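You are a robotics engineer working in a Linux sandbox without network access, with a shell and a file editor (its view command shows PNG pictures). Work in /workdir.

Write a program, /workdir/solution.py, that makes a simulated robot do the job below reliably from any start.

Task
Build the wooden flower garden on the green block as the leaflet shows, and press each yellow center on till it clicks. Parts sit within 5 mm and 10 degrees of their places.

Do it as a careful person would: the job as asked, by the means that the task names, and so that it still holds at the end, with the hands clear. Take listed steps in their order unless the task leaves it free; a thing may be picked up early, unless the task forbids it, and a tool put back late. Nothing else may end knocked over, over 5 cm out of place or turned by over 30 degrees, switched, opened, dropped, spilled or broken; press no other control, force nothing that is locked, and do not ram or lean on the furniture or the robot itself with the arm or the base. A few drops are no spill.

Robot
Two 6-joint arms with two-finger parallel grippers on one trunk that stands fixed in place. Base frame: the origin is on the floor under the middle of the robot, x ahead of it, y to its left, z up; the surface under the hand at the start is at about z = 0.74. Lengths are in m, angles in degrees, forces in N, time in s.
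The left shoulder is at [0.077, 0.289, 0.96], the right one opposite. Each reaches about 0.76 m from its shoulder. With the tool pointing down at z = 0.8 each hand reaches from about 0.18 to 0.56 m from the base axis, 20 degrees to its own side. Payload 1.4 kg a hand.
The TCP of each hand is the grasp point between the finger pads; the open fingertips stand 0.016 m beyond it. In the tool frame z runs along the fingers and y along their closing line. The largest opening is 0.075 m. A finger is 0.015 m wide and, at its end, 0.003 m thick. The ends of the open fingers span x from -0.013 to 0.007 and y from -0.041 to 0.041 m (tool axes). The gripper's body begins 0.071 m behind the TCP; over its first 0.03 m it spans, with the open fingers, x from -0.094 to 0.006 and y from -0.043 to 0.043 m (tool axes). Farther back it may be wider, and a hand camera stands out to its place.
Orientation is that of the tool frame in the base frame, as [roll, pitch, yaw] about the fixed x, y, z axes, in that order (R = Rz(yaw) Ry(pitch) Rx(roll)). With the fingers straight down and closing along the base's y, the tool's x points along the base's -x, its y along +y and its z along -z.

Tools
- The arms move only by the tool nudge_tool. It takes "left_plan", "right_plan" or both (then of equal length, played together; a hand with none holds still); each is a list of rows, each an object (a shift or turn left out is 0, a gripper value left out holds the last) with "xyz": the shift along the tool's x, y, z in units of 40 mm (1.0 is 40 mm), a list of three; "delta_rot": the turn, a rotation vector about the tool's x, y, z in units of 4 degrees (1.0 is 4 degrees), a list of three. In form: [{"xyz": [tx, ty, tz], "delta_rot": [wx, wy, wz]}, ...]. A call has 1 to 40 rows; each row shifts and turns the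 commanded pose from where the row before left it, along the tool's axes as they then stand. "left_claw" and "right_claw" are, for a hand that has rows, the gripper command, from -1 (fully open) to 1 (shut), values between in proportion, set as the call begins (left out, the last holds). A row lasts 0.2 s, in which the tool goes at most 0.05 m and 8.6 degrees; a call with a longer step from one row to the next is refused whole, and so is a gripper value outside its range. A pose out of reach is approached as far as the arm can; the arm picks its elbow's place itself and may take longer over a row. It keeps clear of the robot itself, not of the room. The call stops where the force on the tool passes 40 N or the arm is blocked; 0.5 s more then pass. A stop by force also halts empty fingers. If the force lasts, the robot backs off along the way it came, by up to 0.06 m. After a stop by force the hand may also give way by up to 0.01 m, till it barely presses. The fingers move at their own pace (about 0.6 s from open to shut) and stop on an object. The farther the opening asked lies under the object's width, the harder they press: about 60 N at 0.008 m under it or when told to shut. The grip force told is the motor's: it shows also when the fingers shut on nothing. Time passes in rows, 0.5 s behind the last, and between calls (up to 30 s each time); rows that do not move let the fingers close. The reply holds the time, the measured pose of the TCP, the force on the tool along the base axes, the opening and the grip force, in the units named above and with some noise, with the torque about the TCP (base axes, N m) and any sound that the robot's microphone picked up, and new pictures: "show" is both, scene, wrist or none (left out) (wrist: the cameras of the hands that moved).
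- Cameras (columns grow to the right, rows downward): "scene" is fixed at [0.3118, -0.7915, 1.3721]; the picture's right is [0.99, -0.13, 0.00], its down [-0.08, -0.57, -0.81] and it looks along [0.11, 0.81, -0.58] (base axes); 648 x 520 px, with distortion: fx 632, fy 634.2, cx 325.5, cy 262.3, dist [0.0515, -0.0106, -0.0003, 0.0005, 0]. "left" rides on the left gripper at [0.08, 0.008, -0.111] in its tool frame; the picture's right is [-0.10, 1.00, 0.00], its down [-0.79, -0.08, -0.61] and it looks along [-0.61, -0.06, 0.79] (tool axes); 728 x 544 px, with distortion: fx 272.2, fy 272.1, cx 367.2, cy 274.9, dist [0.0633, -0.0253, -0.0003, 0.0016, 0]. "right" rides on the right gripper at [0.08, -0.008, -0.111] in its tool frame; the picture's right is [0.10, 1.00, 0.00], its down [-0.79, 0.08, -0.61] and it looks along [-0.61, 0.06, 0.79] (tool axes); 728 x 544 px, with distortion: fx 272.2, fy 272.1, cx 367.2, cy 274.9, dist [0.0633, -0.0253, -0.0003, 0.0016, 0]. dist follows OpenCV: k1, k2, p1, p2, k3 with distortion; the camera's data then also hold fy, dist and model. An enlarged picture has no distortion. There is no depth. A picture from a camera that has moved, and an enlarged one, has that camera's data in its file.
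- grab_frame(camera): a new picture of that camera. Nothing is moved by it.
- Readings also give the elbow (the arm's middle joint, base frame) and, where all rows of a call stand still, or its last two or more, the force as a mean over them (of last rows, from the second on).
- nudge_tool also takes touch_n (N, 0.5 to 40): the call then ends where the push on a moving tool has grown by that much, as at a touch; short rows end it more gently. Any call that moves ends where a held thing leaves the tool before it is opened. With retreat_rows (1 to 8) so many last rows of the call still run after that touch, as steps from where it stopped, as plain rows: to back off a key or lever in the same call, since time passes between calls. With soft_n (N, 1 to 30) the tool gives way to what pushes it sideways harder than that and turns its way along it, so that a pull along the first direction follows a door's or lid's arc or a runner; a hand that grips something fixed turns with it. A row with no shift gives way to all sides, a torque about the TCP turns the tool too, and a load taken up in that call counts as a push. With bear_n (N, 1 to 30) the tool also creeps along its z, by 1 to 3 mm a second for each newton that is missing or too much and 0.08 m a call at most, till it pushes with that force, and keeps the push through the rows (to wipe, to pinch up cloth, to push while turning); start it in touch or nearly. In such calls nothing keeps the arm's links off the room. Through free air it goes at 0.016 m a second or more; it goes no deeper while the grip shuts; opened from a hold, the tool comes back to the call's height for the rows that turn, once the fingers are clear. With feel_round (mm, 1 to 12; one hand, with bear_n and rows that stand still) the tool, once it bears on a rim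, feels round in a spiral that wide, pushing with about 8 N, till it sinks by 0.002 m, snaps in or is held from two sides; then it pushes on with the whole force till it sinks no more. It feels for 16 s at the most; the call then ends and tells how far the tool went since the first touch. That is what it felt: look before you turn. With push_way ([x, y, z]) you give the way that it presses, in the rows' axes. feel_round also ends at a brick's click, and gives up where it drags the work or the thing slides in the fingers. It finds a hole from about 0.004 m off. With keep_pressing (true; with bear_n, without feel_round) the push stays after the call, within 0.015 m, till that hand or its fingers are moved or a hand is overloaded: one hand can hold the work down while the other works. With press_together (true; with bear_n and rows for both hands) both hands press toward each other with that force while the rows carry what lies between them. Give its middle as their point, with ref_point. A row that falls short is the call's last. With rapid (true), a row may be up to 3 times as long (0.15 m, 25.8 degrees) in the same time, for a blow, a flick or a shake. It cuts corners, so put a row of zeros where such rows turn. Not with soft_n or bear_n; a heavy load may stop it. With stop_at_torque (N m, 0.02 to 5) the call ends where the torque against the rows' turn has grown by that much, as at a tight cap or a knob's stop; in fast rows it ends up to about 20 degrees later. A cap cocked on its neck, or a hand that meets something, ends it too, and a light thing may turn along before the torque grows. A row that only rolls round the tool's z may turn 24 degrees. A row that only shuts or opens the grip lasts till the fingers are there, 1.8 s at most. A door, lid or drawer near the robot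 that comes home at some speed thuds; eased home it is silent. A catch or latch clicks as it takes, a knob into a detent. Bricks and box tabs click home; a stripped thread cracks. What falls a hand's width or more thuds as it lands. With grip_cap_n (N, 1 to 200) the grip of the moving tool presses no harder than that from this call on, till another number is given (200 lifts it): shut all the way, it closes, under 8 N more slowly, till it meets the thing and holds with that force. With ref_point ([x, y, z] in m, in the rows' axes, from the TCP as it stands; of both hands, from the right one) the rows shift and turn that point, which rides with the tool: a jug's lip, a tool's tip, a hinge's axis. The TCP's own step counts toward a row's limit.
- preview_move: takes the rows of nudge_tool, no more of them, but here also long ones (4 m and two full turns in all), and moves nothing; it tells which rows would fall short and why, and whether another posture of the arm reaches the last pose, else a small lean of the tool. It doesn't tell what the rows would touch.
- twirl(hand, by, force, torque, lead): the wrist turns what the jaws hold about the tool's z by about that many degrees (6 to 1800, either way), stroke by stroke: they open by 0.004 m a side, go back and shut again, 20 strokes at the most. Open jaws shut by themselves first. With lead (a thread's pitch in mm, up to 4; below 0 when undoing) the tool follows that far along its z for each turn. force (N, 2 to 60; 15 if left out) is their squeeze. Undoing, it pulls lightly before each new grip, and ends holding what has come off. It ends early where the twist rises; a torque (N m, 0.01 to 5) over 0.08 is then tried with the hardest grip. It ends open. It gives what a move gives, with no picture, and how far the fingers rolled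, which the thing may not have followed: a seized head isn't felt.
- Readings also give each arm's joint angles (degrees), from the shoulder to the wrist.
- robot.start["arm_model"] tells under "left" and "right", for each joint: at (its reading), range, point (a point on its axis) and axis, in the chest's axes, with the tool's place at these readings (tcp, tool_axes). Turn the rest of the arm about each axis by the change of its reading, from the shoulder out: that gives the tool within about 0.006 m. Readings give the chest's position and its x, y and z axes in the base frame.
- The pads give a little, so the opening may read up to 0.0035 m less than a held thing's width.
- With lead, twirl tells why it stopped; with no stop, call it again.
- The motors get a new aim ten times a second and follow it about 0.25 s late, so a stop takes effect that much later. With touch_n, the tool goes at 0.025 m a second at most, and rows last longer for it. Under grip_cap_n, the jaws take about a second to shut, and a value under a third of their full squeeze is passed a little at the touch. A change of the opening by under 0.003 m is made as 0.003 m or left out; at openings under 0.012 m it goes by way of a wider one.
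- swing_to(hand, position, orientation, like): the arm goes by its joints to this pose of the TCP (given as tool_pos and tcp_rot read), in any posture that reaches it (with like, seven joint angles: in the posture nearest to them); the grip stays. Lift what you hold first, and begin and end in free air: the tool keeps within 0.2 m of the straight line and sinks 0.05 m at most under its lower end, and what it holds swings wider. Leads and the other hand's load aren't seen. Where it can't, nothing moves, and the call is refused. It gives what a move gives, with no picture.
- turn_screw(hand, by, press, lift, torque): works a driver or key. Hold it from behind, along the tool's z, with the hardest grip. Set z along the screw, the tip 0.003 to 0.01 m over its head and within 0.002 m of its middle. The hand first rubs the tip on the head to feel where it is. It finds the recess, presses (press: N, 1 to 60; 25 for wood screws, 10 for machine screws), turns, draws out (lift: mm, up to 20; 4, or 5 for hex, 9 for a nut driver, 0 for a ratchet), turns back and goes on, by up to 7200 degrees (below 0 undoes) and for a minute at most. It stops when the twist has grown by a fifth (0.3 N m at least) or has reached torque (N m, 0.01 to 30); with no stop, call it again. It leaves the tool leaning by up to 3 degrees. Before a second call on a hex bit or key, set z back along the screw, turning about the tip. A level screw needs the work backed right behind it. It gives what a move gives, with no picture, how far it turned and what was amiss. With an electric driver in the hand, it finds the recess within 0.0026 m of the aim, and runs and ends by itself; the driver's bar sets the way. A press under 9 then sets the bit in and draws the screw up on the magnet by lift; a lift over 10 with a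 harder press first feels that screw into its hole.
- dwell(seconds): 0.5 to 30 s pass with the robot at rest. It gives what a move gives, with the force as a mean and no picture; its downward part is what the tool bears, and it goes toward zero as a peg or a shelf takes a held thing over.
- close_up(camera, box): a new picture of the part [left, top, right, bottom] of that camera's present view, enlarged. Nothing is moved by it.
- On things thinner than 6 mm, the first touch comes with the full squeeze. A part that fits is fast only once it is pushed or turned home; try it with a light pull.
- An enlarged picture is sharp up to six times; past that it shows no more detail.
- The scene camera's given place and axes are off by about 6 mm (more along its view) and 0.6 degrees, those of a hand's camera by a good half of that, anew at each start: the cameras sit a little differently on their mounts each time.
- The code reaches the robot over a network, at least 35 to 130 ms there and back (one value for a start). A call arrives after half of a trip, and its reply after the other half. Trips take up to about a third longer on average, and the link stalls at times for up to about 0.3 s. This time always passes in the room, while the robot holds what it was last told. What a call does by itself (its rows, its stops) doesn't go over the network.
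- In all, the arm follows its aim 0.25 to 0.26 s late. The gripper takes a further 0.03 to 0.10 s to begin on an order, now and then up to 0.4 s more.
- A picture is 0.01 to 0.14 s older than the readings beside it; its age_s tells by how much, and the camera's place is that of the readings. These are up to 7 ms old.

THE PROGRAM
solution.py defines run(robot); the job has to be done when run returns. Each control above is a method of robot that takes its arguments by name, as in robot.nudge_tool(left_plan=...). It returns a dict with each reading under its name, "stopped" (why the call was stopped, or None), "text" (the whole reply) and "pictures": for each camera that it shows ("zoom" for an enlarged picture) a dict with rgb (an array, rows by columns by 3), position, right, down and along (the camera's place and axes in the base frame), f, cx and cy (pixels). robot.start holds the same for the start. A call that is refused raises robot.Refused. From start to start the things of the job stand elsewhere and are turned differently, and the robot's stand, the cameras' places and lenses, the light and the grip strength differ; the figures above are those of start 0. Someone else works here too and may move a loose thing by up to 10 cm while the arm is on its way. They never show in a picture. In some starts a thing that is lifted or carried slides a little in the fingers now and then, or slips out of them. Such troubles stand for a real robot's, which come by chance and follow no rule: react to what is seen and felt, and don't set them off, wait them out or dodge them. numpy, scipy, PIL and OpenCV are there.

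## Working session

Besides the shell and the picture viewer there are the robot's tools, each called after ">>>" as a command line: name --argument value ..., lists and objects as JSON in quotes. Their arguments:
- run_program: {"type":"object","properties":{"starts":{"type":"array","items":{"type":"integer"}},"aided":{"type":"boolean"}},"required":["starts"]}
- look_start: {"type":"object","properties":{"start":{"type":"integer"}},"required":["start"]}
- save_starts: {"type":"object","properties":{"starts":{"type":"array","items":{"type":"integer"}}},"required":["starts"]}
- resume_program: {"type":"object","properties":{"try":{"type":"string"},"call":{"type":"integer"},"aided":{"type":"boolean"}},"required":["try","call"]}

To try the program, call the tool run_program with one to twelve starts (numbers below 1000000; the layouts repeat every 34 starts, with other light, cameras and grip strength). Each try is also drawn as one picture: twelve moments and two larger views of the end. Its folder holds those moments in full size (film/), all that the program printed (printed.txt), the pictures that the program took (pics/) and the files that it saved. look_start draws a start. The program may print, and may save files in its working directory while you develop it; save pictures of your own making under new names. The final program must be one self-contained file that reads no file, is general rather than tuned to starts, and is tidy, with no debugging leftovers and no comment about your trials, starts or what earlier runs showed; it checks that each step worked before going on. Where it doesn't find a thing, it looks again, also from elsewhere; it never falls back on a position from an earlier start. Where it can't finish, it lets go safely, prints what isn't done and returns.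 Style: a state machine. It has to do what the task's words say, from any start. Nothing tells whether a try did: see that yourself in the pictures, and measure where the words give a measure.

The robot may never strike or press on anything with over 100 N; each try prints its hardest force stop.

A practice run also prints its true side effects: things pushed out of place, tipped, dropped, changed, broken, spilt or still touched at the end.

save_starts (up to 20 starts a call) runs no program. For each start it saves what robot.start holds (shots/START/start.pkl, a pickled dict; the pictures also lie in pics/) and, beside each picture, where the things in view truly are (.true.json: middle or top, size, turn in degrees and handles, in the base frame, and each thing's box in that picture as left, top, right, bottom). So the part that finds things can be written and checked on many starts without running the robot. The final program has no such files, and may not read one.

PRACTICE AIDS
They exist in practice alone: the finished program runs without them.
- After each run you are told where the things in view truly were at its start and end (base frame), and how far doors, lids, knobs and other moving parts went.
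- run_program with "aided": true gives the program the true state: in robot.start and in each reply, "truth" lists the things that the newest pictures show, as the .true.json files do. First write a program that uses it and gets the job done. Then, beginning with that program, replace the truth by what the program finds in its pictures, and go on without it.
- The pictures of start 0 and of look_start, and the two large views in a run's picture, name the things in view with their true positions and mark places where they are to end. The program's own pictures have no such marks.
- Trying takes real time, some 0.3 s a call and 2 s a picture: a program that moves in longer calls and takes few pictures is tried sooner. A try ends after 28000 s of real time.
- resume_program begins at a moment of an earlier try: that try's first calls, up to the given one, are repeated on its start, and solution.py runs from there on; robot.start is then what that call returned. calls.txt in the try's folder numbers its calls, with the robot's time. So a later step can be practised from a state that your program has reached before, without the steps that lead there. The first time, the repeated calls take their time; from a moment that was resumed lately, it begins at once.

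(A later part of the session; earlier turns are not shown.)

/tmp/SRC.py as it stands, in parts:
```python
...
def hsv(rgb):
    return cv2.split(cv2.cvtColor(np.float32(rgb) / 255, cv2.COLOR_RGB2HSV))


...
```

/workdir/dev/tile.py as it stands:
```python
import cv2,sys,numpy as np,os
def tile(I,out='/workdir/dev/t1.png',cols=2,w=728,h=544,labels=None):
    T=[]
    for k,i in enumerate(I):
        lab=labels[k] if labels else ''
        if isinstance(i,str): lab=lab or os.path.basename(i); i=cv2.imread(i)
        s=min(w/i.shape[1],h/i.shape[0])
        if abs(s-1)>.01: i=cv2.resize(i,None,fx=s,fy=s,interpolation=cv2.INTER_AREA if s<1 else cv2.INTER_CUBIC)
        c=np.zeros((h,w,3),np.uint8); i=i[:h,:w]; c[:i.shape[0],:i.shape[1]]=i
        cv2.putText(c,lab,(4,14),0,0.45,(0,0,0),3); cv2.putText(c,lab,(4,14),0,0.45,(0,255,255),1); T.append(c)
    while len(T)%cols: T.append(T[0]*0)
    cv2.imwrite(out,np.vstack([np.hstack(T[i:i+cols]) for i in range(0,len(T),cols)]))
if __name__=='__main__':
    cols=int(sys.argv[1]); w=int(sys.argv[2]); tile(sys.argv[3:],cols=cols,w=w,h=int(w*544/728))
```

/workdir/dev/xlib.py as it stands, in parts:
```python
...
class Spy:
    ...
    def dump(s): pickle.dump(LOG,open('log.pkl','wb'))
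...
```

View /workdir/dev/t1.png

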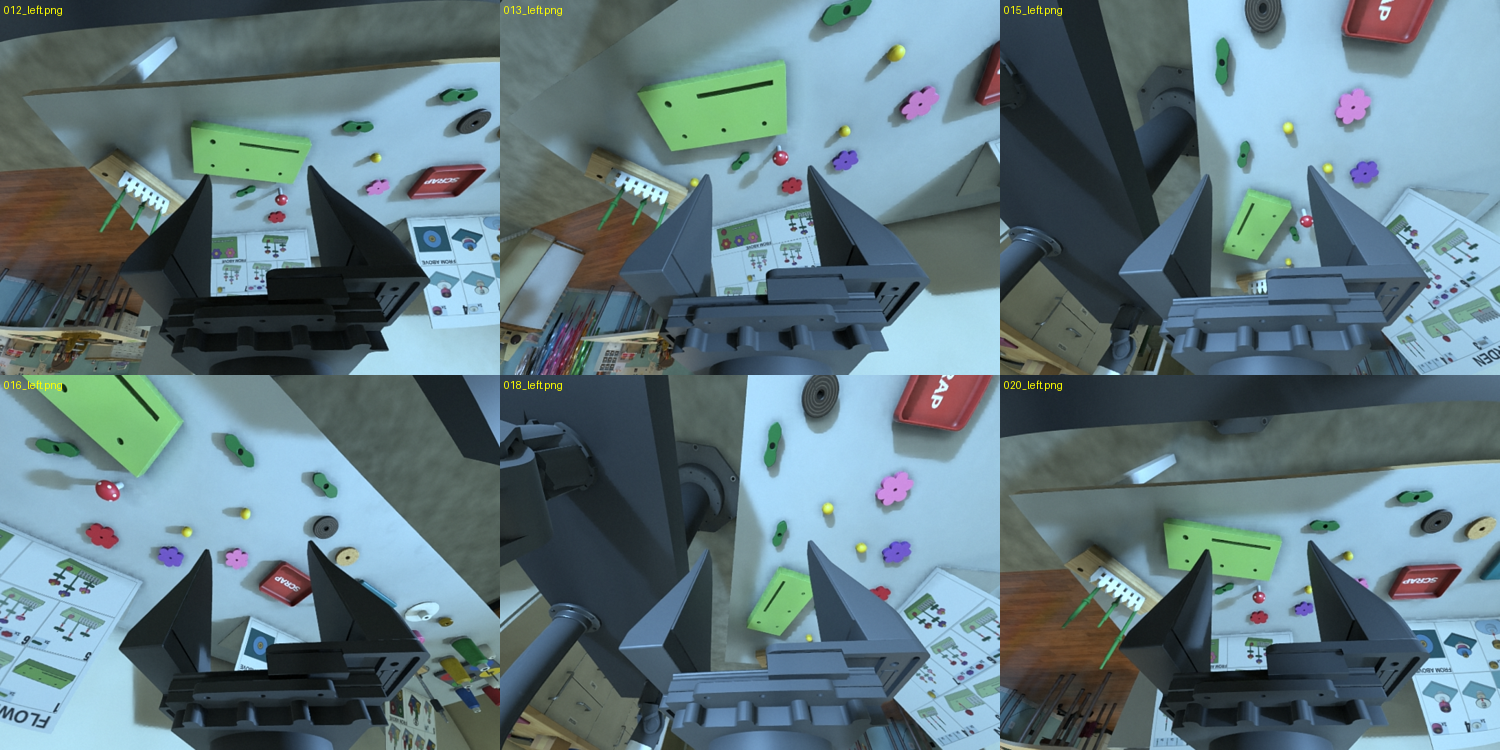

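```bash
cd /workdir && cat src/c_vision.py; cat dev/wb.py; cat dev/devlib.py
```

```text
# --------------------------------------------------------------------------
# Pictures, and fitting outlines to them
# --------------------------------------------------------------------------

# Hue (degrees) from, to; saturation from, to; and how gradually the saturation counts.
COLOURS = {
    'purple': (-115, -45, 0.26, 1.1, 0.1),
    'pink': (-46, -3, 0.22, 0.64, 0.1),
    'red': (-13, 12, 0.58, 1.1, 0.14),
    'wood': (19, 41, 0.39, 0.72, 0.3),
    'yellow': (33, 64, 0.46, 1.1, 0.15),
    'lawn': (55, 94, 0.30, 1.1, 0.1),
    'green': (91, 160, 0.22, 1.1, 0.1),
}
LAWN_HUES = (72, 82)  # a camera that shows the lawn otherwise has a colour cast

SOFT = 0.3 * MM  # how far from a rounded edge the light may put it


def ramp(x, at, width):
    return np.clip(0.5 + (x - at) / width, 0, 1)


def hsv(rgb):
    return cv2.split(cv2.cvtColor(np.float32(rgb) / 255, cv2.COLOR_RGB2HSV))


def likeness(rgb, colour, lenient=False):
    """From 0 to 1, how well each pixel (floats of 0 to 255) has the named colour, if lenient also in tinted light."""
    hue, sat, value = hsv(rgb)
    if colour == 'white':
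        return (1 - ramp(sat, 0.35, 0.25)) * ramp(value, 0.2, 0.08)
    if colour in ('dark', 'hole'):
        return 1 - ramp(value, value.min(axis=1, keepdims=True) * 0.5 + value.max(axis=1, keepdims=True) * 0.5, 0.05)
    first, last, pale, vivid, soft = COLOURS[colour]
    if lenient:
        first, last, pale, vivid = first - 13, last + 13, pale * 0.5, vivid + 0.15
    if colour == 'green':  # deep shade turns it olive
        first = first - 34 * (1 - ramp(value, 0.27, 0.16))
    off = np.abs(wrap(hue - (first + last) / 2, 360))
    return ((1 - ramp(off, (last - first) / 2, 6)) * ramp(sat, pale, soft) * (1 - ramp(sat, vivid, 0.1))
            * ramp(value * sat, 0.022, 0.016))


class Picture:
    def __init__(self, data, warming=0.0):
        self.rgb = np.float32(data['rgb'] * (1 + warming * np.array([1, 0, -1])))
        self.height, self.width = self.rgb.shape[:2]
        self.f = data['f']
        self.K = np.array([[self.f, 0, data['cx'] - 0.5], [0, data.get('fy', self.f), data['cy'] - 0.5], [0, 0, 1.0]])
        self.dist = np.array(data.get('dist', np.zeros(5)), float)
        u, _, v = np.linalg.svd(np.array([data['right'], data['down'], data['along']], float).T)
        self.told = pose(data['position'], u @ v)
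        self.masks = {}

    def project(self, points):
        """Pixels of points that are given in the camera's frame."""
        depth = np.maximum(points[..., 2], 1e-3)
        x, y = points[..., 0] / depth, points[..., 1] / depth
        r = np.minimum(x * x + y * y, 3.2)
        k1, k2, p1, p2, k3 = self.dist
        gain = 1 + r * (k1 + r * (k2 + r * k3))
        return np.stack([self.K[0, 0] * (x * gain + 2 * p1 * x * y + p2 * (r + 2 * x * x)) + self.K[0, 2],
                         self.K[1, 1] * (y * gain + p1 * (r + 2 * y * y) + 2 * p2 * x * y) + self.K[1, 2]], -1)

    def rays(self, pixels):
        flat = cv2.undistortPointsIter(np.asarray(pixels, float).reshape(-1, 1, 2), self.K, self.dist,
                                       None, None, (3, 25, 1e-6))[:, 0]
        return unit(np.c_[flat, np.ones(len(flat))])

    def shows(self, pixels, border=3):
        return ((pixels > border).all(-1) & (pixels[..., 0] < self.width - 1 - border)
                & (pixels[..., 1] < self.height - 1 - border))

    def mask(self, colour):
        if colour not in self.masks:
            self.masks[colour] = likeness(cv2.GaussianBlur(self.rgb, (0, 0), 0.7), colour) > 0.5
        return self.masks[colour]

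    def edges(self, pixels, normals, reach, colour, crease):
        """Offsets along the normals at which the colour ends, or just changes at a crease; else nan."""
        step, depth = 0.5, int(min(7 + self.f / 150, 18))
        end = np.ceil(reach.max() + depth * step + 1)
        ticks = np.arange(-end, end + 0.1, step)
        grid = np.float32(pixels[:, None] + normals[:, None] * ticks[None, :, None])
        along = np.float32(normals[:, None, ::-1] * [1, -1])
        cuts = sum(cv2.remap(self.rgb, grid + along * k, None, cv2.INTER_LINEAR, borderMode=cv2.BORDER_REPLICATE)
                   for k in (-1, 0, 1)) / 3
        light, change = cuts.sum(2) + 10, colour == 'ridge'
        brightening = np.roll(light, -5, 1) / np.roll(light, 5, 1)
        for lenient in (False, True)[:(colour != 'ridge') + (colour in COLOURS)]:
            like = likeness(cuts, colour, lenient)
            inside = np.max([np.roll(like, k, 1) for k in range(3, depth + 1)], 0)
            outside = np.mean([np.roll(like, -k, 1) for k in range(4, 8)], 0)
            if colour == 'green':  # the lawn behind a green part is much the lighter, or as light and the yellower
                hue = hsv(cuts)[0]
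                yellower = ramp(np.roll(hue, 5, 1) - np.roll(hue, -5, 1), 13, 8) * ramp(brightening, 0.85, 0.15)
                outside *= 1 - np.maximum(ramp(brightening, 1.35, 0.3), yellower)
            if colour == 'lawn' and lenient:  # it tints its own shadow
                outside *= ramp(brightening, 0.5, 0.2)
            step_down = inside - outside * np.where(crease, 0.2, 0.5 if colour == 'white' else 1)[:, None]
            change = np.maximum(change, step_down * (0.6 if lenient else 1))
        slope = norm(gaussian_filter1d(cuts, 1.6, axis=1, order=1), axis=2)
        peak = (slope >= np.roll(slope, 1, 1)) & (slope > np.roll(slope, -1, 1))
        valid = peak & (change > 0.3) & (slope > 1.0) & (np.abs(ticks) <= reach[:, None]) & self.shows(grid, 2)
        score = valid * change * slope * np.exp(-(ticks / reach[:, None]) ** 2)
        rows, best = np.arange(len(pixels)), np.clip(score.argmax(1), 1, len(ticks) - 2)
        before, at, after = (slope[rows, best + k] for k in (-1, 0, 1))
        offset = ticks[best] + step * 0.5 * (before - after) / (before - 2 * at + after - 1e-6)
        strongest = (slope * (np.abs(ticks - ticks[best, None]) < depth * step * 0.7)).max(1)
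        return np.where((score[rows, best] > 0) & (at > 0.6 * strongest), offset, np.nan)


def cone(points):
    """Outline of a convex lump from the origin: corner numbers and outward plane normals."""
    rays = unit(points)
    axis = unit(rays.mean(0))
    across = unit(np.cross(axis, [0.3, 0.9, 0.1]))
    flat = np.c_[rays @ across, rays @ np.cross(axis, across)] / np.maximum(rays @ axis, 0.02)[:, None]
    order = cv2.convexHull(np.float32(flat * 1000), returnPoints=False).ravel()
    normals = unit(np.cross(rays[order], rays[np.roll(order, -1)]))
    return order, normals * -np.sign((normals @ axis).sum())


def covered(points, hulls, margin):
    """Which points (camera frame) lie in line with one of the cones, or within an angle of it."""
    rays, hidden = unit(points), np.zeros(len(points), bool)
    for normals in hulls:
        hidden |= (rays @ normals.T).max(1) < margin
    return hidden


class Outline:
    """Points on the outline of a shape at pose T in a picture's camera frame, where no screen hides it."""

    def __init__(self, picture, shape, T, screens=()):
        corners = apply(T, shape.points)
        rays = unit(corners)
        groups = [(shape.lumps, shape.colours, False)]
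        if T[:3, 2] @ unit(corners.mean(0)) < -0.2:
            groups += [(shape.tops, shape.colours, True), (shape.rims, ['hole'] * len(shape.rims), False)]
        loops, bodies = [], []
        for pieces, colours, crease in groups:
            hulls = [cone(corners[piece]) for piece in pieces]
            bodies = bodies or [normals for _, normals in hulls]
            for k, (order, normals) in enumerate(hulls):
                others = [other for j, (_, other) in enumerate(hulls) if j != k]
                loops.append((pieces[k][order], normals, colours[k], others, crease))
        found = []
        for first, normals, colour, others, crease in loops:
            ends = corners[first], corners[np.roll(first, -1)]
            run = np.r_[0, np.cumsum(norm(rays[first] - rays[np.roll(first, -1)], axis=1))]
            count = int(np.clip(run[-1] * picture.f / (12 if len(shape.ridges) else 4), 14, 500))
            at = (np.arange(count) + 0.5) * run[-1] / count
            edge = np.searchsorted(run, at) - 1
            way = (ends[1] - ends[0])[edge]
            points = ends[0][edge] + way * ((at - run[edge]) / np.diff(run)[edge])[:, None]
            beside = unit(points) + normals[edge] * 2 / picture.f
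            keep = ~covered(beside, others, 0) & (points[:, 2] > 0.015)
            if crease:
                keep &= covered(points, bodies, -1.0 / picture.f)
            found.append((points[keep], way[keep], normals[edge][keep], np.full(keep.sum(), colour, object),
                          np.full(keep.sum(), crease)))
        if len(shape.ridges):
            points = apply(T, shape.ridges[~shape.hides(inv(T)[:3, 3], shape.ridges, -0.2 * MM)])
            way = np.tile(T[:3, 1], (len(points), 1))
            found.append((points, way, unit(np.cross(points, way)), np.full(len(points), 'ridge', object),
                          np.ones(len(points), bool)))
        points, way, normals, colours, creases = (np.concatenate(column) for column in zip(*found))
        pixels = picture.project(points)
        keep = picture.shows(pixels)
        for screen, place in screens:
            back = inv(place)
            keep[keep] = ~screen.hides(back[:3, 3], apply(back, points[keep]), 0.7 * MM + 0.3 / picture.f,
                                       None if shape.colours[-1] == 'dark' else shape.colours[-1])
        points, way, normals = points[keep], way[keep], normals[keep]
        self.pixels, self.colours, self.creases = pixels[keep], colours[keep], creases[keep]
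        self.faint = self.creases | (self.colours != shape.colours[-1])
        across = unit(picture.project(points + 1e-4 * unit(way)) - self.pixels)[:, ::-1] * [1, -1]
        outward = picture.project(points + 1e-4 * normals) - self.pixels
        self.normals = across * np.sign((outward * across).sum(1))[:, None]
        self.picture, self.points, self.T = picture, apply(inv(T), points), T

    def slopes(self):
        """How fast each point moves along its normal with each part of the shape's twist."""
        moved = [self.picture.project(apply(self.T @ twist_pose(step), self.points)) for step in np.eye(6) * 1e-5]
        return ((np.array(moved) - self.pixels) * self.normals).sum(2).T / 1e-5

    def measure(self, reach):
        offsets = np.full(len(self.points), np.nan)
        for colour in set(self.colours):
            own = self.colours == colour
            offsets[own] = self.picture.edges(self.pixels[own], self.normals[own], reach[own], colour,
                                              self.creases[own])
        return offsets


class Fit:
    """The pose T of a shape in the camera's frame that best explains a picture.

    It weighs in a guess and its covariance, and searches no wider than the covariance
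    `scope`.  Afterwards `support` is the share of the outline found where it should be.
    """

    def __init__(self, picture, shape, guess, cov, screens=(), start=None, scope=None):
        self.T = guess if start is None else start
        self.cov, self.support, self.count, self.expected = cov, 0.0, 0, 0
        self.guess, self.trust, self.grain = guess, inv(cov), 0.2 + picture.f / 4000
        self.bevelled, self.scale = len(shape.ridges) > 0, picture.f / norm(apply(self.T, shape.middle))
        for loose in (2.2, 1.3, 0.7, 0.35, 0.15, 0.05, 0.0, 0.0):
            self.outline = Outline(picture, shape, self.T, screens)
            self.expected = len(self.outline.points)
            if self.expected < 6:
                self.support, self.count = 0.0, 0
                return
            slopes = self.outline.slopes()
            doubts = [np.einsum('ij,jk,ik->i', slopes, limit, slopes) for limit in (cov, scope) if limit is not None]
            doubt = np.minimum(np.sqrt(np.min(doubts, 0)), 30) * loose
            self.offsets = self.outline.measure(doubt + 1.5 + 4 * self.grain)
            self.improve(slopes, doubt, 1 if loose else self.support ** 3)

    def improve(self, slopes, doubt, faith):
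        """Robust least squares for the pose and for a slight swelling of the outline."""
        rim = np.isin(self.outline.colours, ('hole', 'ridge'))
        rows = np.c_[slopes, np.where(rim, 0, 0.5 * self.grain)]
        soft = (self.outline.creases | (self.outline.colours == 'hole')) & (self.outline.colours != 'ridge')
        grains = np.hypot(np.where(rim | self.bevelled, 2.0, 1.0) * self.grain, soft * SOFT * self.scale)
        widths = np.maximum(grains * 1.5, doubt * 0.25)
        seen = np.isfinite(self.offsets)
        offsets = np.where(seen, self.offsets, 0)
        prior = np.eye(7)
        prior[:6, :6] = self.trust
        pull = prior @ np.r_[pose_twist(inv(self.T) @ self.guess), 0]
        step = np.zeros(7)
        for slack in (4, 2, 1.3, 1, 1):
            miss = (offsets - rows @ step) / (widths * slack)
            weight = faith * seen / (2 + len(seen) / 60) / np.maximum(grains, widths / 2) ** 2 / (1 + miss ** 2) ** 1.5
            knowledge = rows.T @ (rows * weight[:, None]) + prior
            step = np.linalg.solve(knowledge, rows.T @ (weight * offsets) + pull)
        self.good = good = seen & (np.abs(offsets - rows @ step) < 3 * grains)
        self.T = self.T @ twist_pose(step)
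        self.cov = inv(knowledge)[:6, :6]
        self.count, self.support = int(good.sum()), good.sum() / max((good | ~self.outline.faint).sum(), 1)

    @property
    def surprise(self):
        """How far the fit lies from the guess, in squared standard deviations."""
        change = pose_twist(inv(self.guess) @ self.T)
        return change @ self.trust @ change

    def confirms(self, points, radius):
        """Whether the outline was found around some points of the shape, as far as they are in sight."""
        found = self.good[norm(self.outline.points[:, None] - points, axis=2).min(1) < radius]
        return found.sum() >= max(4, 0.55 * len(found))
from fv import *
def P_(run,e,w):
    p=dict(next(iter(e['pics'].values()))); p['rgb']=cv2.imread(f'/workdir/runs/{run}/{p["file"]}')[:,:,::-1]; return Picture(p,w)
for run in sys.argv[1:]:
    W={'left':0.,'right':0.}; H={'left':[],'right':[]}; S=collections.defaultdict(list); cam='right'
    for n,e in enumerate(log(run)):
        if e['pics'] and n: cam=e['kw'].get('camera') or next(iter(e['pics']))
        fs={f['name']:f for f in e['extra'].get('fits',[]) if np.trace(f['prior'][:3,:3])<4e-4}
        if not fs or not n: continue
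        A,B=P_(run,e,0),P_(run,e,W[cam])
        if 'lawn' in fs and fs['lawn']['ok'] and A.f<300:
            px=B.project(apply(fs['lawn']['T'],LAWN.core('lawn'))); px=px[B.shows(px)]
            if len(px)>60:
                h=np.median(hsv(B.rgb[tuple(np.int32(px+.5).T[::-1])][None])[0]); H[cam].append(h); W[cam]+=0.004*np.clip(h-np.clip(h,*LAWN_HUES),-8,8)
        for nm,f in fs.items():
            r=[max((refit(run,n,f,P),refit(run,n,f,P,start=f['T'],scope=spread(.5,.5))),key=lambda F:F.count) for P in (A,B)]
            if r[0].expected>=12: S[nm.split()[-1] if 'bloss' not in nm else nm[:3]].append([r[0].support,r[1].support,r[0].support>.68,r[1].support>.68])
    print(run,{k:round(v,3) for k,v in W.items()},'hues',np.round(H['right'][:4]),np.percentile(H['right'],[5,50,95]).round())
    print('   ',' | '.join('%s %.2f>%.2f %d>%d/%d'%(k,*np.mean(v,0)[:2],*np.sum(v,0)[2:],len(v)) for k,v in S.items()))
import sys,pickle,json,glob,os,time; sys.path.insert(0,'/workdir/dev')
_src=''.join(open(f).read() for f in sorted(glob.glob('/workdir/src/*.py')))
open('/tmp/SRC.py','w').write(_src)
exec(compile(_src,'/tmp/SRC.py','exec'),globals())
from tile import tile
from scipy.optimize import least_squares
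np.set_printoptions(precision=2,suppress=True,linewidth=170,sign=' ',floatmode='fixed')
def pic(run,e,c=None):
    p=dict(e['pics'][c] if c else next(iter(e['pics'].values()))); p['rgb']=cv2.imread(f'{run}/{p["file"]}')[:,:,::-1]; return Picture(p)
def vec(T): x=pose_twist(T); return np.r_[x[:3]/MM,x[3:]/DEG]
def sig(c): s=np.sqrt(np.diag(c)); return np.r_[s[:3]/MM,s[3:]/DEG]
def rp(e,h='right'): return pose(e[h+'_tool_pos'],Rotation.from_euler('xyz',e[h+'_tcp_rot'],degrees=True).as_matrix())
def draw(P,items=(),fits=(),scale=1,crop=None):
    im=np.uint8(P.rgb[:,:,::-1]).copy()
    if scale!=1: im=cv2.resize(im,None,fx=scale,fy=scale,interpolation=cv2.INTER_CUBIC)
    S=lambda p:tuple(np.int32(np.round(((np.asarray(p)+.5)*scale-.5)*16)).tolist())
    for sh,T in items:
        for p in Outline(P,sh,T).pixels: cv2.circle(im,S(p),6,(255,255,0),-1,16,4)
    for f in fits:
        if f.expected<6: continue
        o=f.outline
        for p,n,d in zip(o.pixels,o.normals,f.offsets):
            if np.isfinite(d): cv2.line(im,S(p),S(p+n*d*5),(0,0,255) if abs(d)>3*f.grain else (255,255,0),1,16,4)
            else: cv2.circle(im,S(p),14,(255,0,255),-1,16,4)
    if crop is not None: l,t,r,b=[max(0,int(v*scale)) for v in crop]; im=im[t:b,l:r]
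    return im
```

```bash
cd /workdir && export OMP_NUM_THREADS=1 && ls shots | sort -n | tr '\n' ' '; ls shots/0 shots/0/pics; cat runs/048_start418/pics/012_left.json | head -c 700; echo; cat > dev/cs1.py <<'E'
from devlib import *
def load(f):
    d=json.load(open(f[:-4]+'.json')); d['rgb']=cv2.imread(f)[:,:,::-1]; return d
for n in (2,4,6,12,13,15,16,18,20):
    f=glob.glob(f'/workdir/runs/048_start418/pics/{n:03d}_*.png')[0]; rgb=cv2.imread(f)[:,:,::-1]
    h,s,v=hsv(rgb); m=(h>55)&(h<125)&(s>.3)&(v>.45)
    print(os.path.basename(f),m.sum(),'hue',np.percentile(h[m],[10,50,90]),'sat',np.percentile(s[m],[10,50,90]),'rgb',np.median(rgb[m],0))
E
python3 dev/cs1.py; python3 -c "
import json;d=json.load(open('/workdir/shots/0/pics/000_left.true.json'));print(str(d)[:900])"
```

```text
0 1 2 3 4 5 6 7 8 9 10 11 12 13 14 15 16 17 18 19 20 21 22 23 24 25 26 27 28 29 30 31 32 33 shots/0:
pics
start.pkl

shots/0/pics:
000_left.json
000_left.png
000_left.true.json
000_right.json
000_right.png
000_right.true.json
000_scene.json
000_scene.png
000_scene.true.json
{"position": [0.142, -0.013, 1.0857], "right": [0.0976, 0.995, 0.0203], "down": [0.6756, -0.0812, 0.7328], "along": [0.7308, -0.0578, -0.6802], "f": 272.2, "cx": 367.2, "cy": 274.9, "fy": 272.1, "dist": [0.0633, -0.0253, -0.0003, 0.0016, 0], "model": "radial", "age_s": 0.047}
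002_right.png 11510 hue [ 81.88  84.42  92.00] sat [ 0.38  0.44  0.46] rgb [ 152.00  186.00  103.00]
004_right.png 9672 hue [ 82.96  84.17  89.30] sat [ 0.37  0.45  0.46] rgb [ 142.00  173.00   96.00]
006_right.png 10481 hue [ 82.39  83.54  85.71] sat [ 0.39  0.44  0.46] rgb [ 143.00  172.00   96.00]
012_left.png 9592 hue [ 116.00  118.31  120.83] sat [ 0.36  0.37  0.39] rgb [ 124.00  195.00  122.00]
013_left.png 18117 hue [ 115.32  117.66  120.00] sat [ 0.36  0.38  0.39] rgb [ 127.00  200.00  124.00]
015_left.png 5411 hue [ 112.50  118.36  120.00] sat [ 0.36  0.38  0.40] rgb [ 127.00  199.00  123.00]
016_left.png 17089 hue [ 116.15  117.72  120.00] sat [ 0.37  0.38  0.39] rgb [ 126.00  198.00  123.00]
018_left.png 5041 hue [  86.67  118.40  120.88] sat [ 0.36  0.37  0.40] rgb [ 124.00  195.00  122.00]
020_left.png 8861 hue [ 115.44  117.66  120.00] sat [ 0.36  0.38  0.39] rgb [ 127.00  199.00  124.00]
{'time_s': 0.0, 'things': [{'name': 'lawn block', 'centre': [0.384, -0.113, 0.753], 'size': [0.23, 0.11, 0.026], 'yaw': -87.0, 'tilt': 0, 'foot_top_z': [0.74, 0.766], 'box': [90, 142, 318, 261]}, {'name': 'short stem', 'centre': [0.4, -0.345, 0.797], 'size': [0.014, 0.014, 0.103], 'yaw': -149.0, 'tilt': 0, 'foot_top_z': [0.746, 0.849], 'box': [-13, 242, 39, 280]}, {'name': 'leaf pair', 'centre': [0.567, 0.13, 0.744], 'size': [0.06, 0.02, 0.009], 'yaw': 92.0, 'tilt': 0, 'foot_top_z': [0.74, 0.749], 'box': [393, 288, 430, 302]}, {'name': 'pink blossom', 'centre': [0.516, 0.21, 0.744], 'size': [0.055, 0.05, 0.009], 'yaw': -164.0, 'tilt': 0, 'foot_top_z': [0.74, 0.749]}, {'name': 'long stem', 'centre': [0.443, -0.319, 0.83], 'size': [0.014, 0.014, 0.168], 'yaw': -149.0, 'tilt': 0, 'foot_top_z': [0.746, 0.914], 'box': [72, 261, 95, 284]}, {'name': 'leaf pair', 'centre': [0.378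, 0.168, 0.744],
```

>>> save_starts --starts '[1000,1001,1002,1003,1004,1005,1006,1007,1008,1009,1010,1011,1012,1013,1014,1015,1016,1017,1018,1019]'

```text
shots/1000: start.pkl, pics/000_scene.true.json, pics/000_right.true.json, pics/000_left.true.json
shots/1001: start.pkl, pics/000_scene.true.json, pics/000_right.true.json, pics/000_left.true.json
shots/1002: start.pkl, pics/000_scene.true.json, pics/000_right.true.json, pics/000_left.true.json
shots/1003: start.pkl, pics/000_scene.true.json, pics/000_right.true.json, pics/000_left.true.json
shots/1004: start.pkl, pics/000_scene.true.json, pics/000_right.true.json, pics/000_left.true.json
shots/1005: start.pkl, pics/000_scene.true.json, pics/000_right.true.json, pics/000_left.true.json
shots/1006: start.pkl, pics/000_scene.true.json, pics/000_right.true.json, pics/000_left.true.json
shots/1007: start.pkl, pics/000_scene.true.json, pics/000_right.true.json, pics/000_left.true.json
shots/1008: start.pkl, pics/000_scene.true.json, pics/000_right.true.json, pics/000_left.true.json
shots/1009: start.pkl, pics/000_scene.true.json, pics/000_right.true.json, pics/000_left.true.json
shots/1010: start.pkl, pics/000_scene.true.json, pics/000_right.true.json, pics/000_left.true.json
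shots/1011: start.pkl, pics/000_scene.true.json, pics/000_right.true.json, pics/000_left.true.json
shots/1012: start.pkl, pics/000_scene.true.json, pics/000_right.true.json, pics/000_left.true.json
shots/1013: start.pkl, pics/000_scene.true.json, pics/000_right.true.json, pics/000_left.true.json
shots/1014: start.pkl, pics/000_scene.true.json, pics/000_right.true.json, pics/000_left.true.json
shots/1015: start.pkl, pics/000_scene.true.json, pics/000_right.true.json, pics/000_left.true.json
shots/1016: start.pkl, pics/000_scene.true.json, pics/000_right.true.json, pics/000_left.true.json
shots/1017: start.pkl, pics/000_scene.true.json, pics/000_right.true.json, pics/000_left.true.json
shots/1018: start.pkl, pics/000_scene.true.json, pics/000_right.true.json, pics/000_left.true.json
shots/1019: start.pkl, pics/000_scene.true.json, pics/000_right.true.json, pics/000_left.true.json
```

>>> save_starts --starts '[1020,1021,1022,1023,1024,1025,1026,1027,1028,1029,1030,1031,1032,1033,1034,1035,1036,1037,1038,1039]'

```text
shots/1020: start.pkl, pics/000_scene.true.json, pics/000_right.true.json, pics/000_left.true.json
shots/1021: start.pkl, pics/000_scene.true.json, pics/000_right.true.json, pics/000_left.true.json
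shots/1022: start.pkl, pics/000_scene.true.json, pics/000_right.true.json, pics/000_left.true.json
shots/1023: start.pkl, pics/000_scene.true.json, pics/000_right.true.json, pics/000_left.true.json
shots/1024: start.pkl, pics/000_scene.true.json, pics/000_right.true.json, pics/000_left.true.json
shots/1025: start.pkl, pics/000_scene.true.json, pics/000_right.true.json, pics/000_left.true.json
shots/1026: start.pkl, pics/000_scene.true.json, pics/000_right.true.json, pics/000_left.true.json
shots/1027: start.pkl, pics/000_scene.true.json, pics/000_right.true.json, pics/000_left.true.json
shots/1028: start.pkl, pics/000_scene.true.json, pics/000_right.true.json, pics/000_left.true.json
shots/1029: start.pkl, pics/000_scene.true.json, pics/000_right.true.json, pics/000_left.true.json
shots/1030: start.pkl, pics/000_scene.true.json, pics/000_right.true.json, pics/000_left.true.json
shots/1031: start.pkl, pics/000_scene.true.json, pics/000_right.true.json, pics/000_left.true.json
shots/1032: start.pkl, pics/000_scene.true.json, pics/000_right.true.json, pics/000_left.true.json
shots/1033: start.pkl, pics/000_scene.true.json, pics/000_right.true.json, pics/000_left.true.json
shots/1034: start.pkl, pics/000_scene.true.json, pics/000_right.true.json, pics/000_left.true.json
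shots/1035: start.pkl, pics/000_scene.true.json, pics/000_right.true.json, pics/000_left.true.json
shots/1036: start.pkl, pics/000_scene.true.json, pics/000_right.true.json, pics/000_left.true.json
shots/1037: start.pkl, pics/000_scene.true.json, pics/000_right.true.json, pics/000_left.true.json
shots/1038: start.pkl, pics/000_scene.true.json, pics/000_right.true.json, pics/000_left.true.json
shots/1039: start.pkl, pics/000_scene.true.json, pics/000_right.true.json, pics/000_left.true.json
```

>>> save_starts --starts '[1040,1041,1042,1043,1044,1045,1046,1047,1048,1049,1050,1051,1052,1053,1054,1055,1056,1057,1058,418]'

```text
shots/1040: start.pkl, pics/000_scene.true.json, pics/000_right.true.json, pics/000_left.true.json
shots/1041: start.pkl, pics/000_scene.true.json, pics/000_right.true.json, pics/000_left.true.json
shots/1042: start.pkl, pics/000_scene.true.json, pics/000_right.true.json, pics/000_left.true.json
shots/1043: start.pkl, pics/000_scene.true.json, pics/000_right.true.json, pics/000_left.true.json
shots/1044: start.pkl, pics/000_scene.true.json, pics/000_right.true.json, pics/000_left.true.json
shots/1045: start.pkl, pics/000_scene.true.json, pics/000_right.true.json, pics/000_left.true.json
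shots/1046: start.pkl, pics/000_scene.true.json, pics/000_right.true.json, pics/000_left.true.json
shots/1047: start.pkl, pics/000_scene.true.json, pics/000_right.true.json, pics/000_left.true.json
shots/1048: start.pkl, pics/000_scene.true.json, pics/000_right.true.json, pics/000_left.true.json
shots/1049: start.pkl, pics/000_scene.true.json, pics/000_right.true.json, pics/000_left.true.json
shots/1050: start.pkl, pics/000_scene.true.json, pics/000_right.true.json, pics/000_left.true.json
shots/1051: start.pkl, pics/000_scene.true.json, pics/000_right.true.json, pics/000_left.true.json
shots/1052: start.pkl, pics/000_scene.true.json, pics/000_right.true.json, pics/000_left.true.json
shots/1053: start.pkl, pics/000_scene.true.json, pics/000_right.true.json, pics/000_left.true.json
shots/1054: start.pkl, pics/000_scene.true.json, pics/000_right.true.json, pics/000_left.true.json
shots/1055: start.pkl, pics/000_scene.true.json, pics/000_right.true.json, pics/000_left.true.json
shots/1056: start.pkl, pics/000_scene.true.json, pics/000_right.true.json, pics/000_left.true.json
shots/1057: start.pkl, pics/000_scene.true.json, pics/000_right.true.json, pics/000_left.true.json
shots/1058: start.pkl, pics/000_scene.true.json, pics/000_right.true.json, pics/000_left.true.json
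shots/418: start.pkl, pics/000_scene.true.json, pics/000_right.true.json, pics/000_left.true.json
```

```bash
cd /workdir && ls shots | wc -l
```

```text
94
```

```bash
cd /workdir && export OMP_NUM_THREADS=1 && cat > dev/cs2.py <<'E'
from devlib import *
# lawn and table colour in every start picture, by the true box
out=[]
for d in sorted(glob.glob('/workdir/shots/*'),key=lambda s:int(s.split('/')[-1])):
    for cam in ('left','right','scene'):
        rgb=cv2.imread(f'{d}/pics/000_{cam}.png')[:,:,::-1]; t=[x for x in json.load(open(f'{d}/pics/000_{cam}.true.json'))['things'] if x['name']=='lawn block']
        if not t or 'box' not in t[0]: print(d,cam,'no lawn'); continue
        l,tp,r,b=[max(0,v) for v in t[0]['box']]; c=np.ascontiguousarray(rgb[tp:b,l:r])
        if c.size<300: print(d,cam,'small'); continue
        h,s,v=hsv(c); m=(h>45)&(h<140)&(s>.25)&(v>.25)
        if m.sum()<200: print(d,cam,'few',m.sum()); continue
        m&=v>np.percentile(v[m],40)
        out.append((int(d.split('/')[-1]),cam,np.median(h[m]),np.median(s[m]),np.median(v[m]),*np.median(c[m],0),m.sum()))
pickle.dump(out,open('/tmp/cs2.pkl','wb'))
H=np.array([o[2:] for o in out])
print(len(H)); print('hue',np.percentile(H[:,0],[0,1,5,25,50,75,95,99,100])); print('sat',np.percentile(H[:,1],[0,1,5,25,50,75,95,99,100])); print('val',np.percentile(H[:,2],[0,1,5,25,50,75,95,99,100]))
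o=sorted(out,key=lambda o:o[2])
for x in o[:8]+o[-22:]: print(x[0],x[1],np.array(x[2:]))
import matplotlib
E
python3 dev/cs2.py 2>&1 | tail -60
```

```text
/workdir/shots/25 left small
281
hue [  64.09   66.10   69.00   74.46   78.00   81.69   86.57   90.07  119.22]
sat [ 0.37  0.41  0.43  0.46  0.48  0.50  0.53  0.55  0.56]
val [ 0.28  0.33  0.40  0.49  0.58  0.67  0.79  0.86  0.88]
1034 scene [   64.09     0.49     0.69   170.00   177.00    92.00  3607.00]
1026 left [    65.32      0.53      0.59    144.00    151.00     71.00  10095.00]
22 scene [   65.66     0.56     0.37    90.00    95.00    42.00  3311.00]
31 right [    66.21      0.50      0.44    106.00    111.00     56.00  12258.00]
22 left [    66.52      0.53      0.36     86.00     91.00     43.00  12341.00]
1050 right [    66.56      0.51      0.47    116.00    119.00     59.00  16612.00]
1041 left [   67.50     0.55     0.30    71.00    76.00    35.00  6318.00]
1041 right [    67.50      0.56      0.28     68.00     72.00     32.00  15406.00]
17 right [   85.60     0.42     0.63   133.00   161.00    94.00  7718.00]
1025 scene [   85.81     0.44     0.77   159.00   196.00   110.00  1462.00]
2 scene [   85.85     0.43     0.67   138.00   172.00    99.00  7064.00]
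1017 scene [   85.88     0.46     0.43    88.00   109.00    59.00  3373.00]
1025 right [   86.02     0.46     0.69   141.00   176.00    95.00  6933.00]
1025 left [   86.12     0.46     0.73   149.00   186.00   100.00  7196.00]
8 left [   86.51     0.43     0.79   162.00   201.00   114.00  8623.00]
1030 scene [   86.57     0.45     0.60   122.00   152.00    83.00  6518.00]
1024 scene [   86.67     0.46     0.53   108.00   135.00    74.00  4460.00]
1047 scene [   87.19     0.43     0.58   118.00   147.00    84.00  3284.00]
1034 left [  87.39    0.44    0.79  161.00  201.00  112.00  770.00]
1020 left [   87.43     0.44     0.65   133.00   167.00    93.00  9345.00]
8 scene [   87.47     0.40     0.80   166.00   204.00   121.00  1061.00]
1040 right [   87.50     0.44     0.64   131.00   164.00    93.00  6515.00]
1004 scene [   87.63     0.45     0.65   132.00   165.00    91.00  2684.00]
1024 right [    88.73      0.44      0.62    125.00    159.00     88.00  13535.00]
1012 scene [   89.12     0.46     0.58   114.00   147.00    80.00  1636.00]
1006 right [   89.55     0.46     0.56   113.00   144.00    78.00  5926.00]
1030 left [    90.00      0.46      0.64    127.00    164.00     89.00  11547.00]
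23 left [  90.35    0.40    0.82  169.00  210.00  127.00  179.00]
1009 left [  91.90    0.44    0.71  141.00  181.00  102.00  352.00]
418 left [  119.22     0.37     0.85   140.00   218.00   139.00  4867.00]
Traceback (most recent call last):
  File "/workdir/dev/cs2.py", line 19, in <module>
    import matplotlib
ModuleNotFoundError: No module named 'matplotlib'
```

```bash
cd /workdir && export OMP_NUM_THREADS=1 && rm -f dev/t1.png && cat > dev/cs3.py <<'E'
from devlib import *
ds=sorted(glob.glob('/workdir/shots/*'),key=lambda s:int(s.split('/')[-1]))[34:]
ims=[]
for d in ds:
    for cam in ('left','right'):
        im=cv2.resize(cv2.imread(f'{d}/pics/000_{cam}.png'),(128,96),interpolation=cv2.INTER_AREA); cv2.putText(im,d.split('/')[-1]+cam[0],(2,10),0,.35,(0,255,255)); ims.append(im)
cv2.imwrite('/workdir/dev/t1.png',np.vstack([np.hstack(ims[k:k+12]) for k in range(0,120,12)]))
out=pickle.load(open('/tmp/cs2.pkl','rb')); H=np.array([o[2:] for o in out if o[-1]>1500 and o[1]!='scene'])
print('R/G',np.percentile(H[:,3]/H[:,4],[0,1,5,25,50,75,95,99,100])); print('B/G',np.percentile(H[:,5]/H[:,4],[0,1,5,25,50,75,95,99,100]))
E
python3 dev/cs3.py
```

```text
R/G [ 0.64  0.78  0.80  0.83  0.85  0.89  0.94  0.95  0.97]
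B/G [ 0.44  0.46  0.47  0.50  0.52  0.54  0.56  0.58  0.64]
```

View /workdir/dev/t1.png

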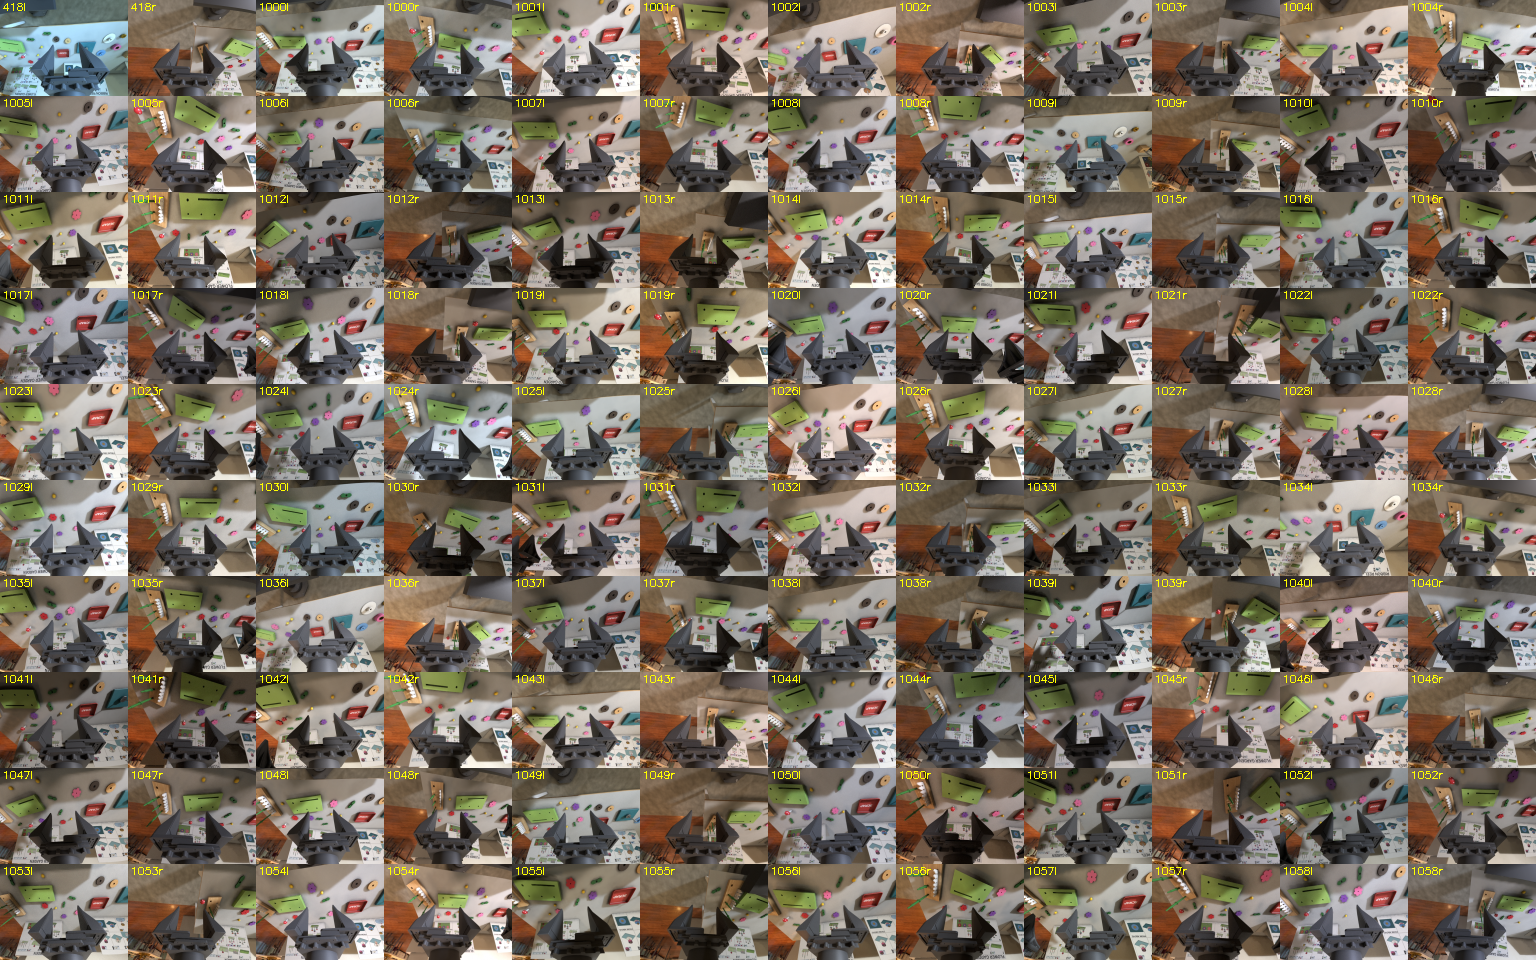

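```bash
cd /workdir && nproc && cat dev/fv.py && ls runs | grep -E '^04[0-6]' | tr '\n' ' '; for r in runs/04[0-6]*; do ls $r | tr '\n' ' ' | cut -c1-80 | sed "s|^|$r |"; echo; done | grep -E 'log' | wc -l; grep -n "warming\|has_bearings\|LAWN_HUES" src/*.py; cat dev/xlib.py | head -40
```

```text
2
# python3 dev/fv.py [-w WIDTH] RUN:N[:name] ...  redo logged fits with the current code and draw them
from devlib import *
_L={}
def log(run):
    if run not in _L: _L[run]=pickle.load(open(f'/workdir/runs/{run}/log.pkl','rb'))
    return _L[run]
def scr(f): return [(KINDS[n].shape if isinstance(n,str) else finger_shape(n,True),T) for n,T in f['screens']]
def refit(run,n,f,P=None,**k):
    P=P or pic('/workdir/runs/'+run,log(run)[n]); return Fit(P,KINDS[f['name']].shape,f['guess'],f['prior'],scr(f),**k)
if __name__=='__main__':
    A=sys.argv[1:]; W=480
    if A[0]=='-w': W=int(A[1]); A=A[2:]
    ims=[]
    for a in A:
        run,n,*nm=a.split(':'); n=int(n); e=log(run)[n]; P=pic('/workdir/runs/'+run,e)
        fs=[f for f in e['extra'].get('fits',[]) if not nm or nm[0] in f['name']]; fs=list({f['name']:f for f in fs}.values())
        F=[refit(run,n,f,P,start=f['T'] if np.trace(f['prior'][:3,:3])>4e-4 else None) for f in fs]
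        for f,x in zip(fs,F): print(a,f['name'],'sup %.2f n%d'%(x.support,x.count),vec(inv(x.guess)@x.T))
        crop=(0,0,P.width,P.height)
        if nm and fs and P.f<300:
            px=P.project(apply(F[0].T,KINDS[fs[0]['name']].shape.points)); c=(px.max(0)+px.min(0))/2; r=max(np.ptp(px,axis=0).max()*.6,30); c=np.clip(c,[r*4/3,r],[P.width-r*4/3,P.height-r]); crop=(c[0]-r*4/3,c[1]-r,c[0]+r*4/3,c[1]+r)
        k=max(1,round(W/(crop[2]-crop[0])))
        ims.append(cv2.resize(draw(P,fits=F,scale=k,crop=crop),(W,W*3//4),interpolation=cv2.INTER_AREA))
    c=min(len(ims),max(1,1460//W)); ims+=[ims[0]*0]*(-len(ims)%c)
    cv2.imwrite('/workdir/dev/t1.png',np.vstack([np.hstack(ims[i:i+c]) for i in range(0,len(ims),c)]))
040_start223 040_start224 040_start225 040_start226 040_start227 040_start228 041_start229 041_start230 041_start231 041_start232 041_start233 041_start234 042_start230 042_start233 043_start230 044_start230 044_start233 044_start300 045_start230 046_start303 046_start304 046_start305 046_start306 046_start307 046_start308 0
src/c_vision.py:16:LAWN_HUES = (72, 82)  # a camera that shows the lawn otherwise has a colour cast
src/c_vision.py:47:    def __init__(self, data, warming=0.0):
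src/c_vision.py:48:        self.rgb = np.float32(data['rgb'] * (1 + warming * np.array([1, 0, -1])))
src/g_sight.py:26:        self.camera, self.has_bearings, self.warming = Frame(belief), False, 0.0
src/g_sight.py:50:        self.hand, self.picture, self.things = hand, Picture(data, hand.warming), things
src/g_sight.py:86:            self.hand.warming = np.clip(self.hand.warming + 0.004 * (hue - np.clip(hue, *LAWN_HUES)), -0.04, 0.07)
src/g_sight.py:202:        if self.accept(lawn, self.fit(lawn, 2, least=0.58 if self.hand.has_bearings else None)):
src/g_sight.py:204:        if self.hand.has_bearings and self.filled(lawn)[0] < 0.5:
src/g_sight.py:220:        self.hand.has_bearings = True
src/j_machine.py:58:        return [hand for hand in self.hands.values() if hand.has_bearings]
import sys,pickle,time,os
LOG=[]
class Spy:
    """dev wrapper: logs all calls (pictures as files)"""
    def __init__(s,robot): s.r=robot; s.start=robot.start; s.Refused=robot.Refused; s.tag=''; s.note('start',{},robot.start)
    def note(s,name,k,r):
        e={a:b for a,b in r.items() if a!='pictures'}
        e['pics']={c:dict(p) for c,p in r.get('pictures',{}).items()}
        for c,p in e['pics'].items():
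            p['file']=f'i{len(LOG):03d}_{c}.png'; cv2.imwrite(p['file'],p.pop('rgb')[:,:,::-1],[16,1])
        e.update(call=name,kw=k,tag=s.tag,extra={}); LOG.append(e)
    def dump(s): pickle.dump(LOG,open('log.pkl','wb'))
    def __getattr__(s,name):
        def f(**k):
            r=getattr(s.r,name)(**k); s.note(name,k,r); return r
        return f
def truth(reply):
    T={}
    for t in reply.get('truth',[]): T.setdefault(t['name'],[]).append(t)
    return T
np.set_printoptions(precision=2,suppress=True,linewidth=170,sign=' ',floatmode='fixed')
def vec(T): x=pose_twist(T); return np.r_[x[:3]/MM,x[3:]/DEG]
def sig(c): s=np.sqrt(np.abs(np.diag(c))); return np.r_[s[:3]/MM,s[3:]/DEG]
```

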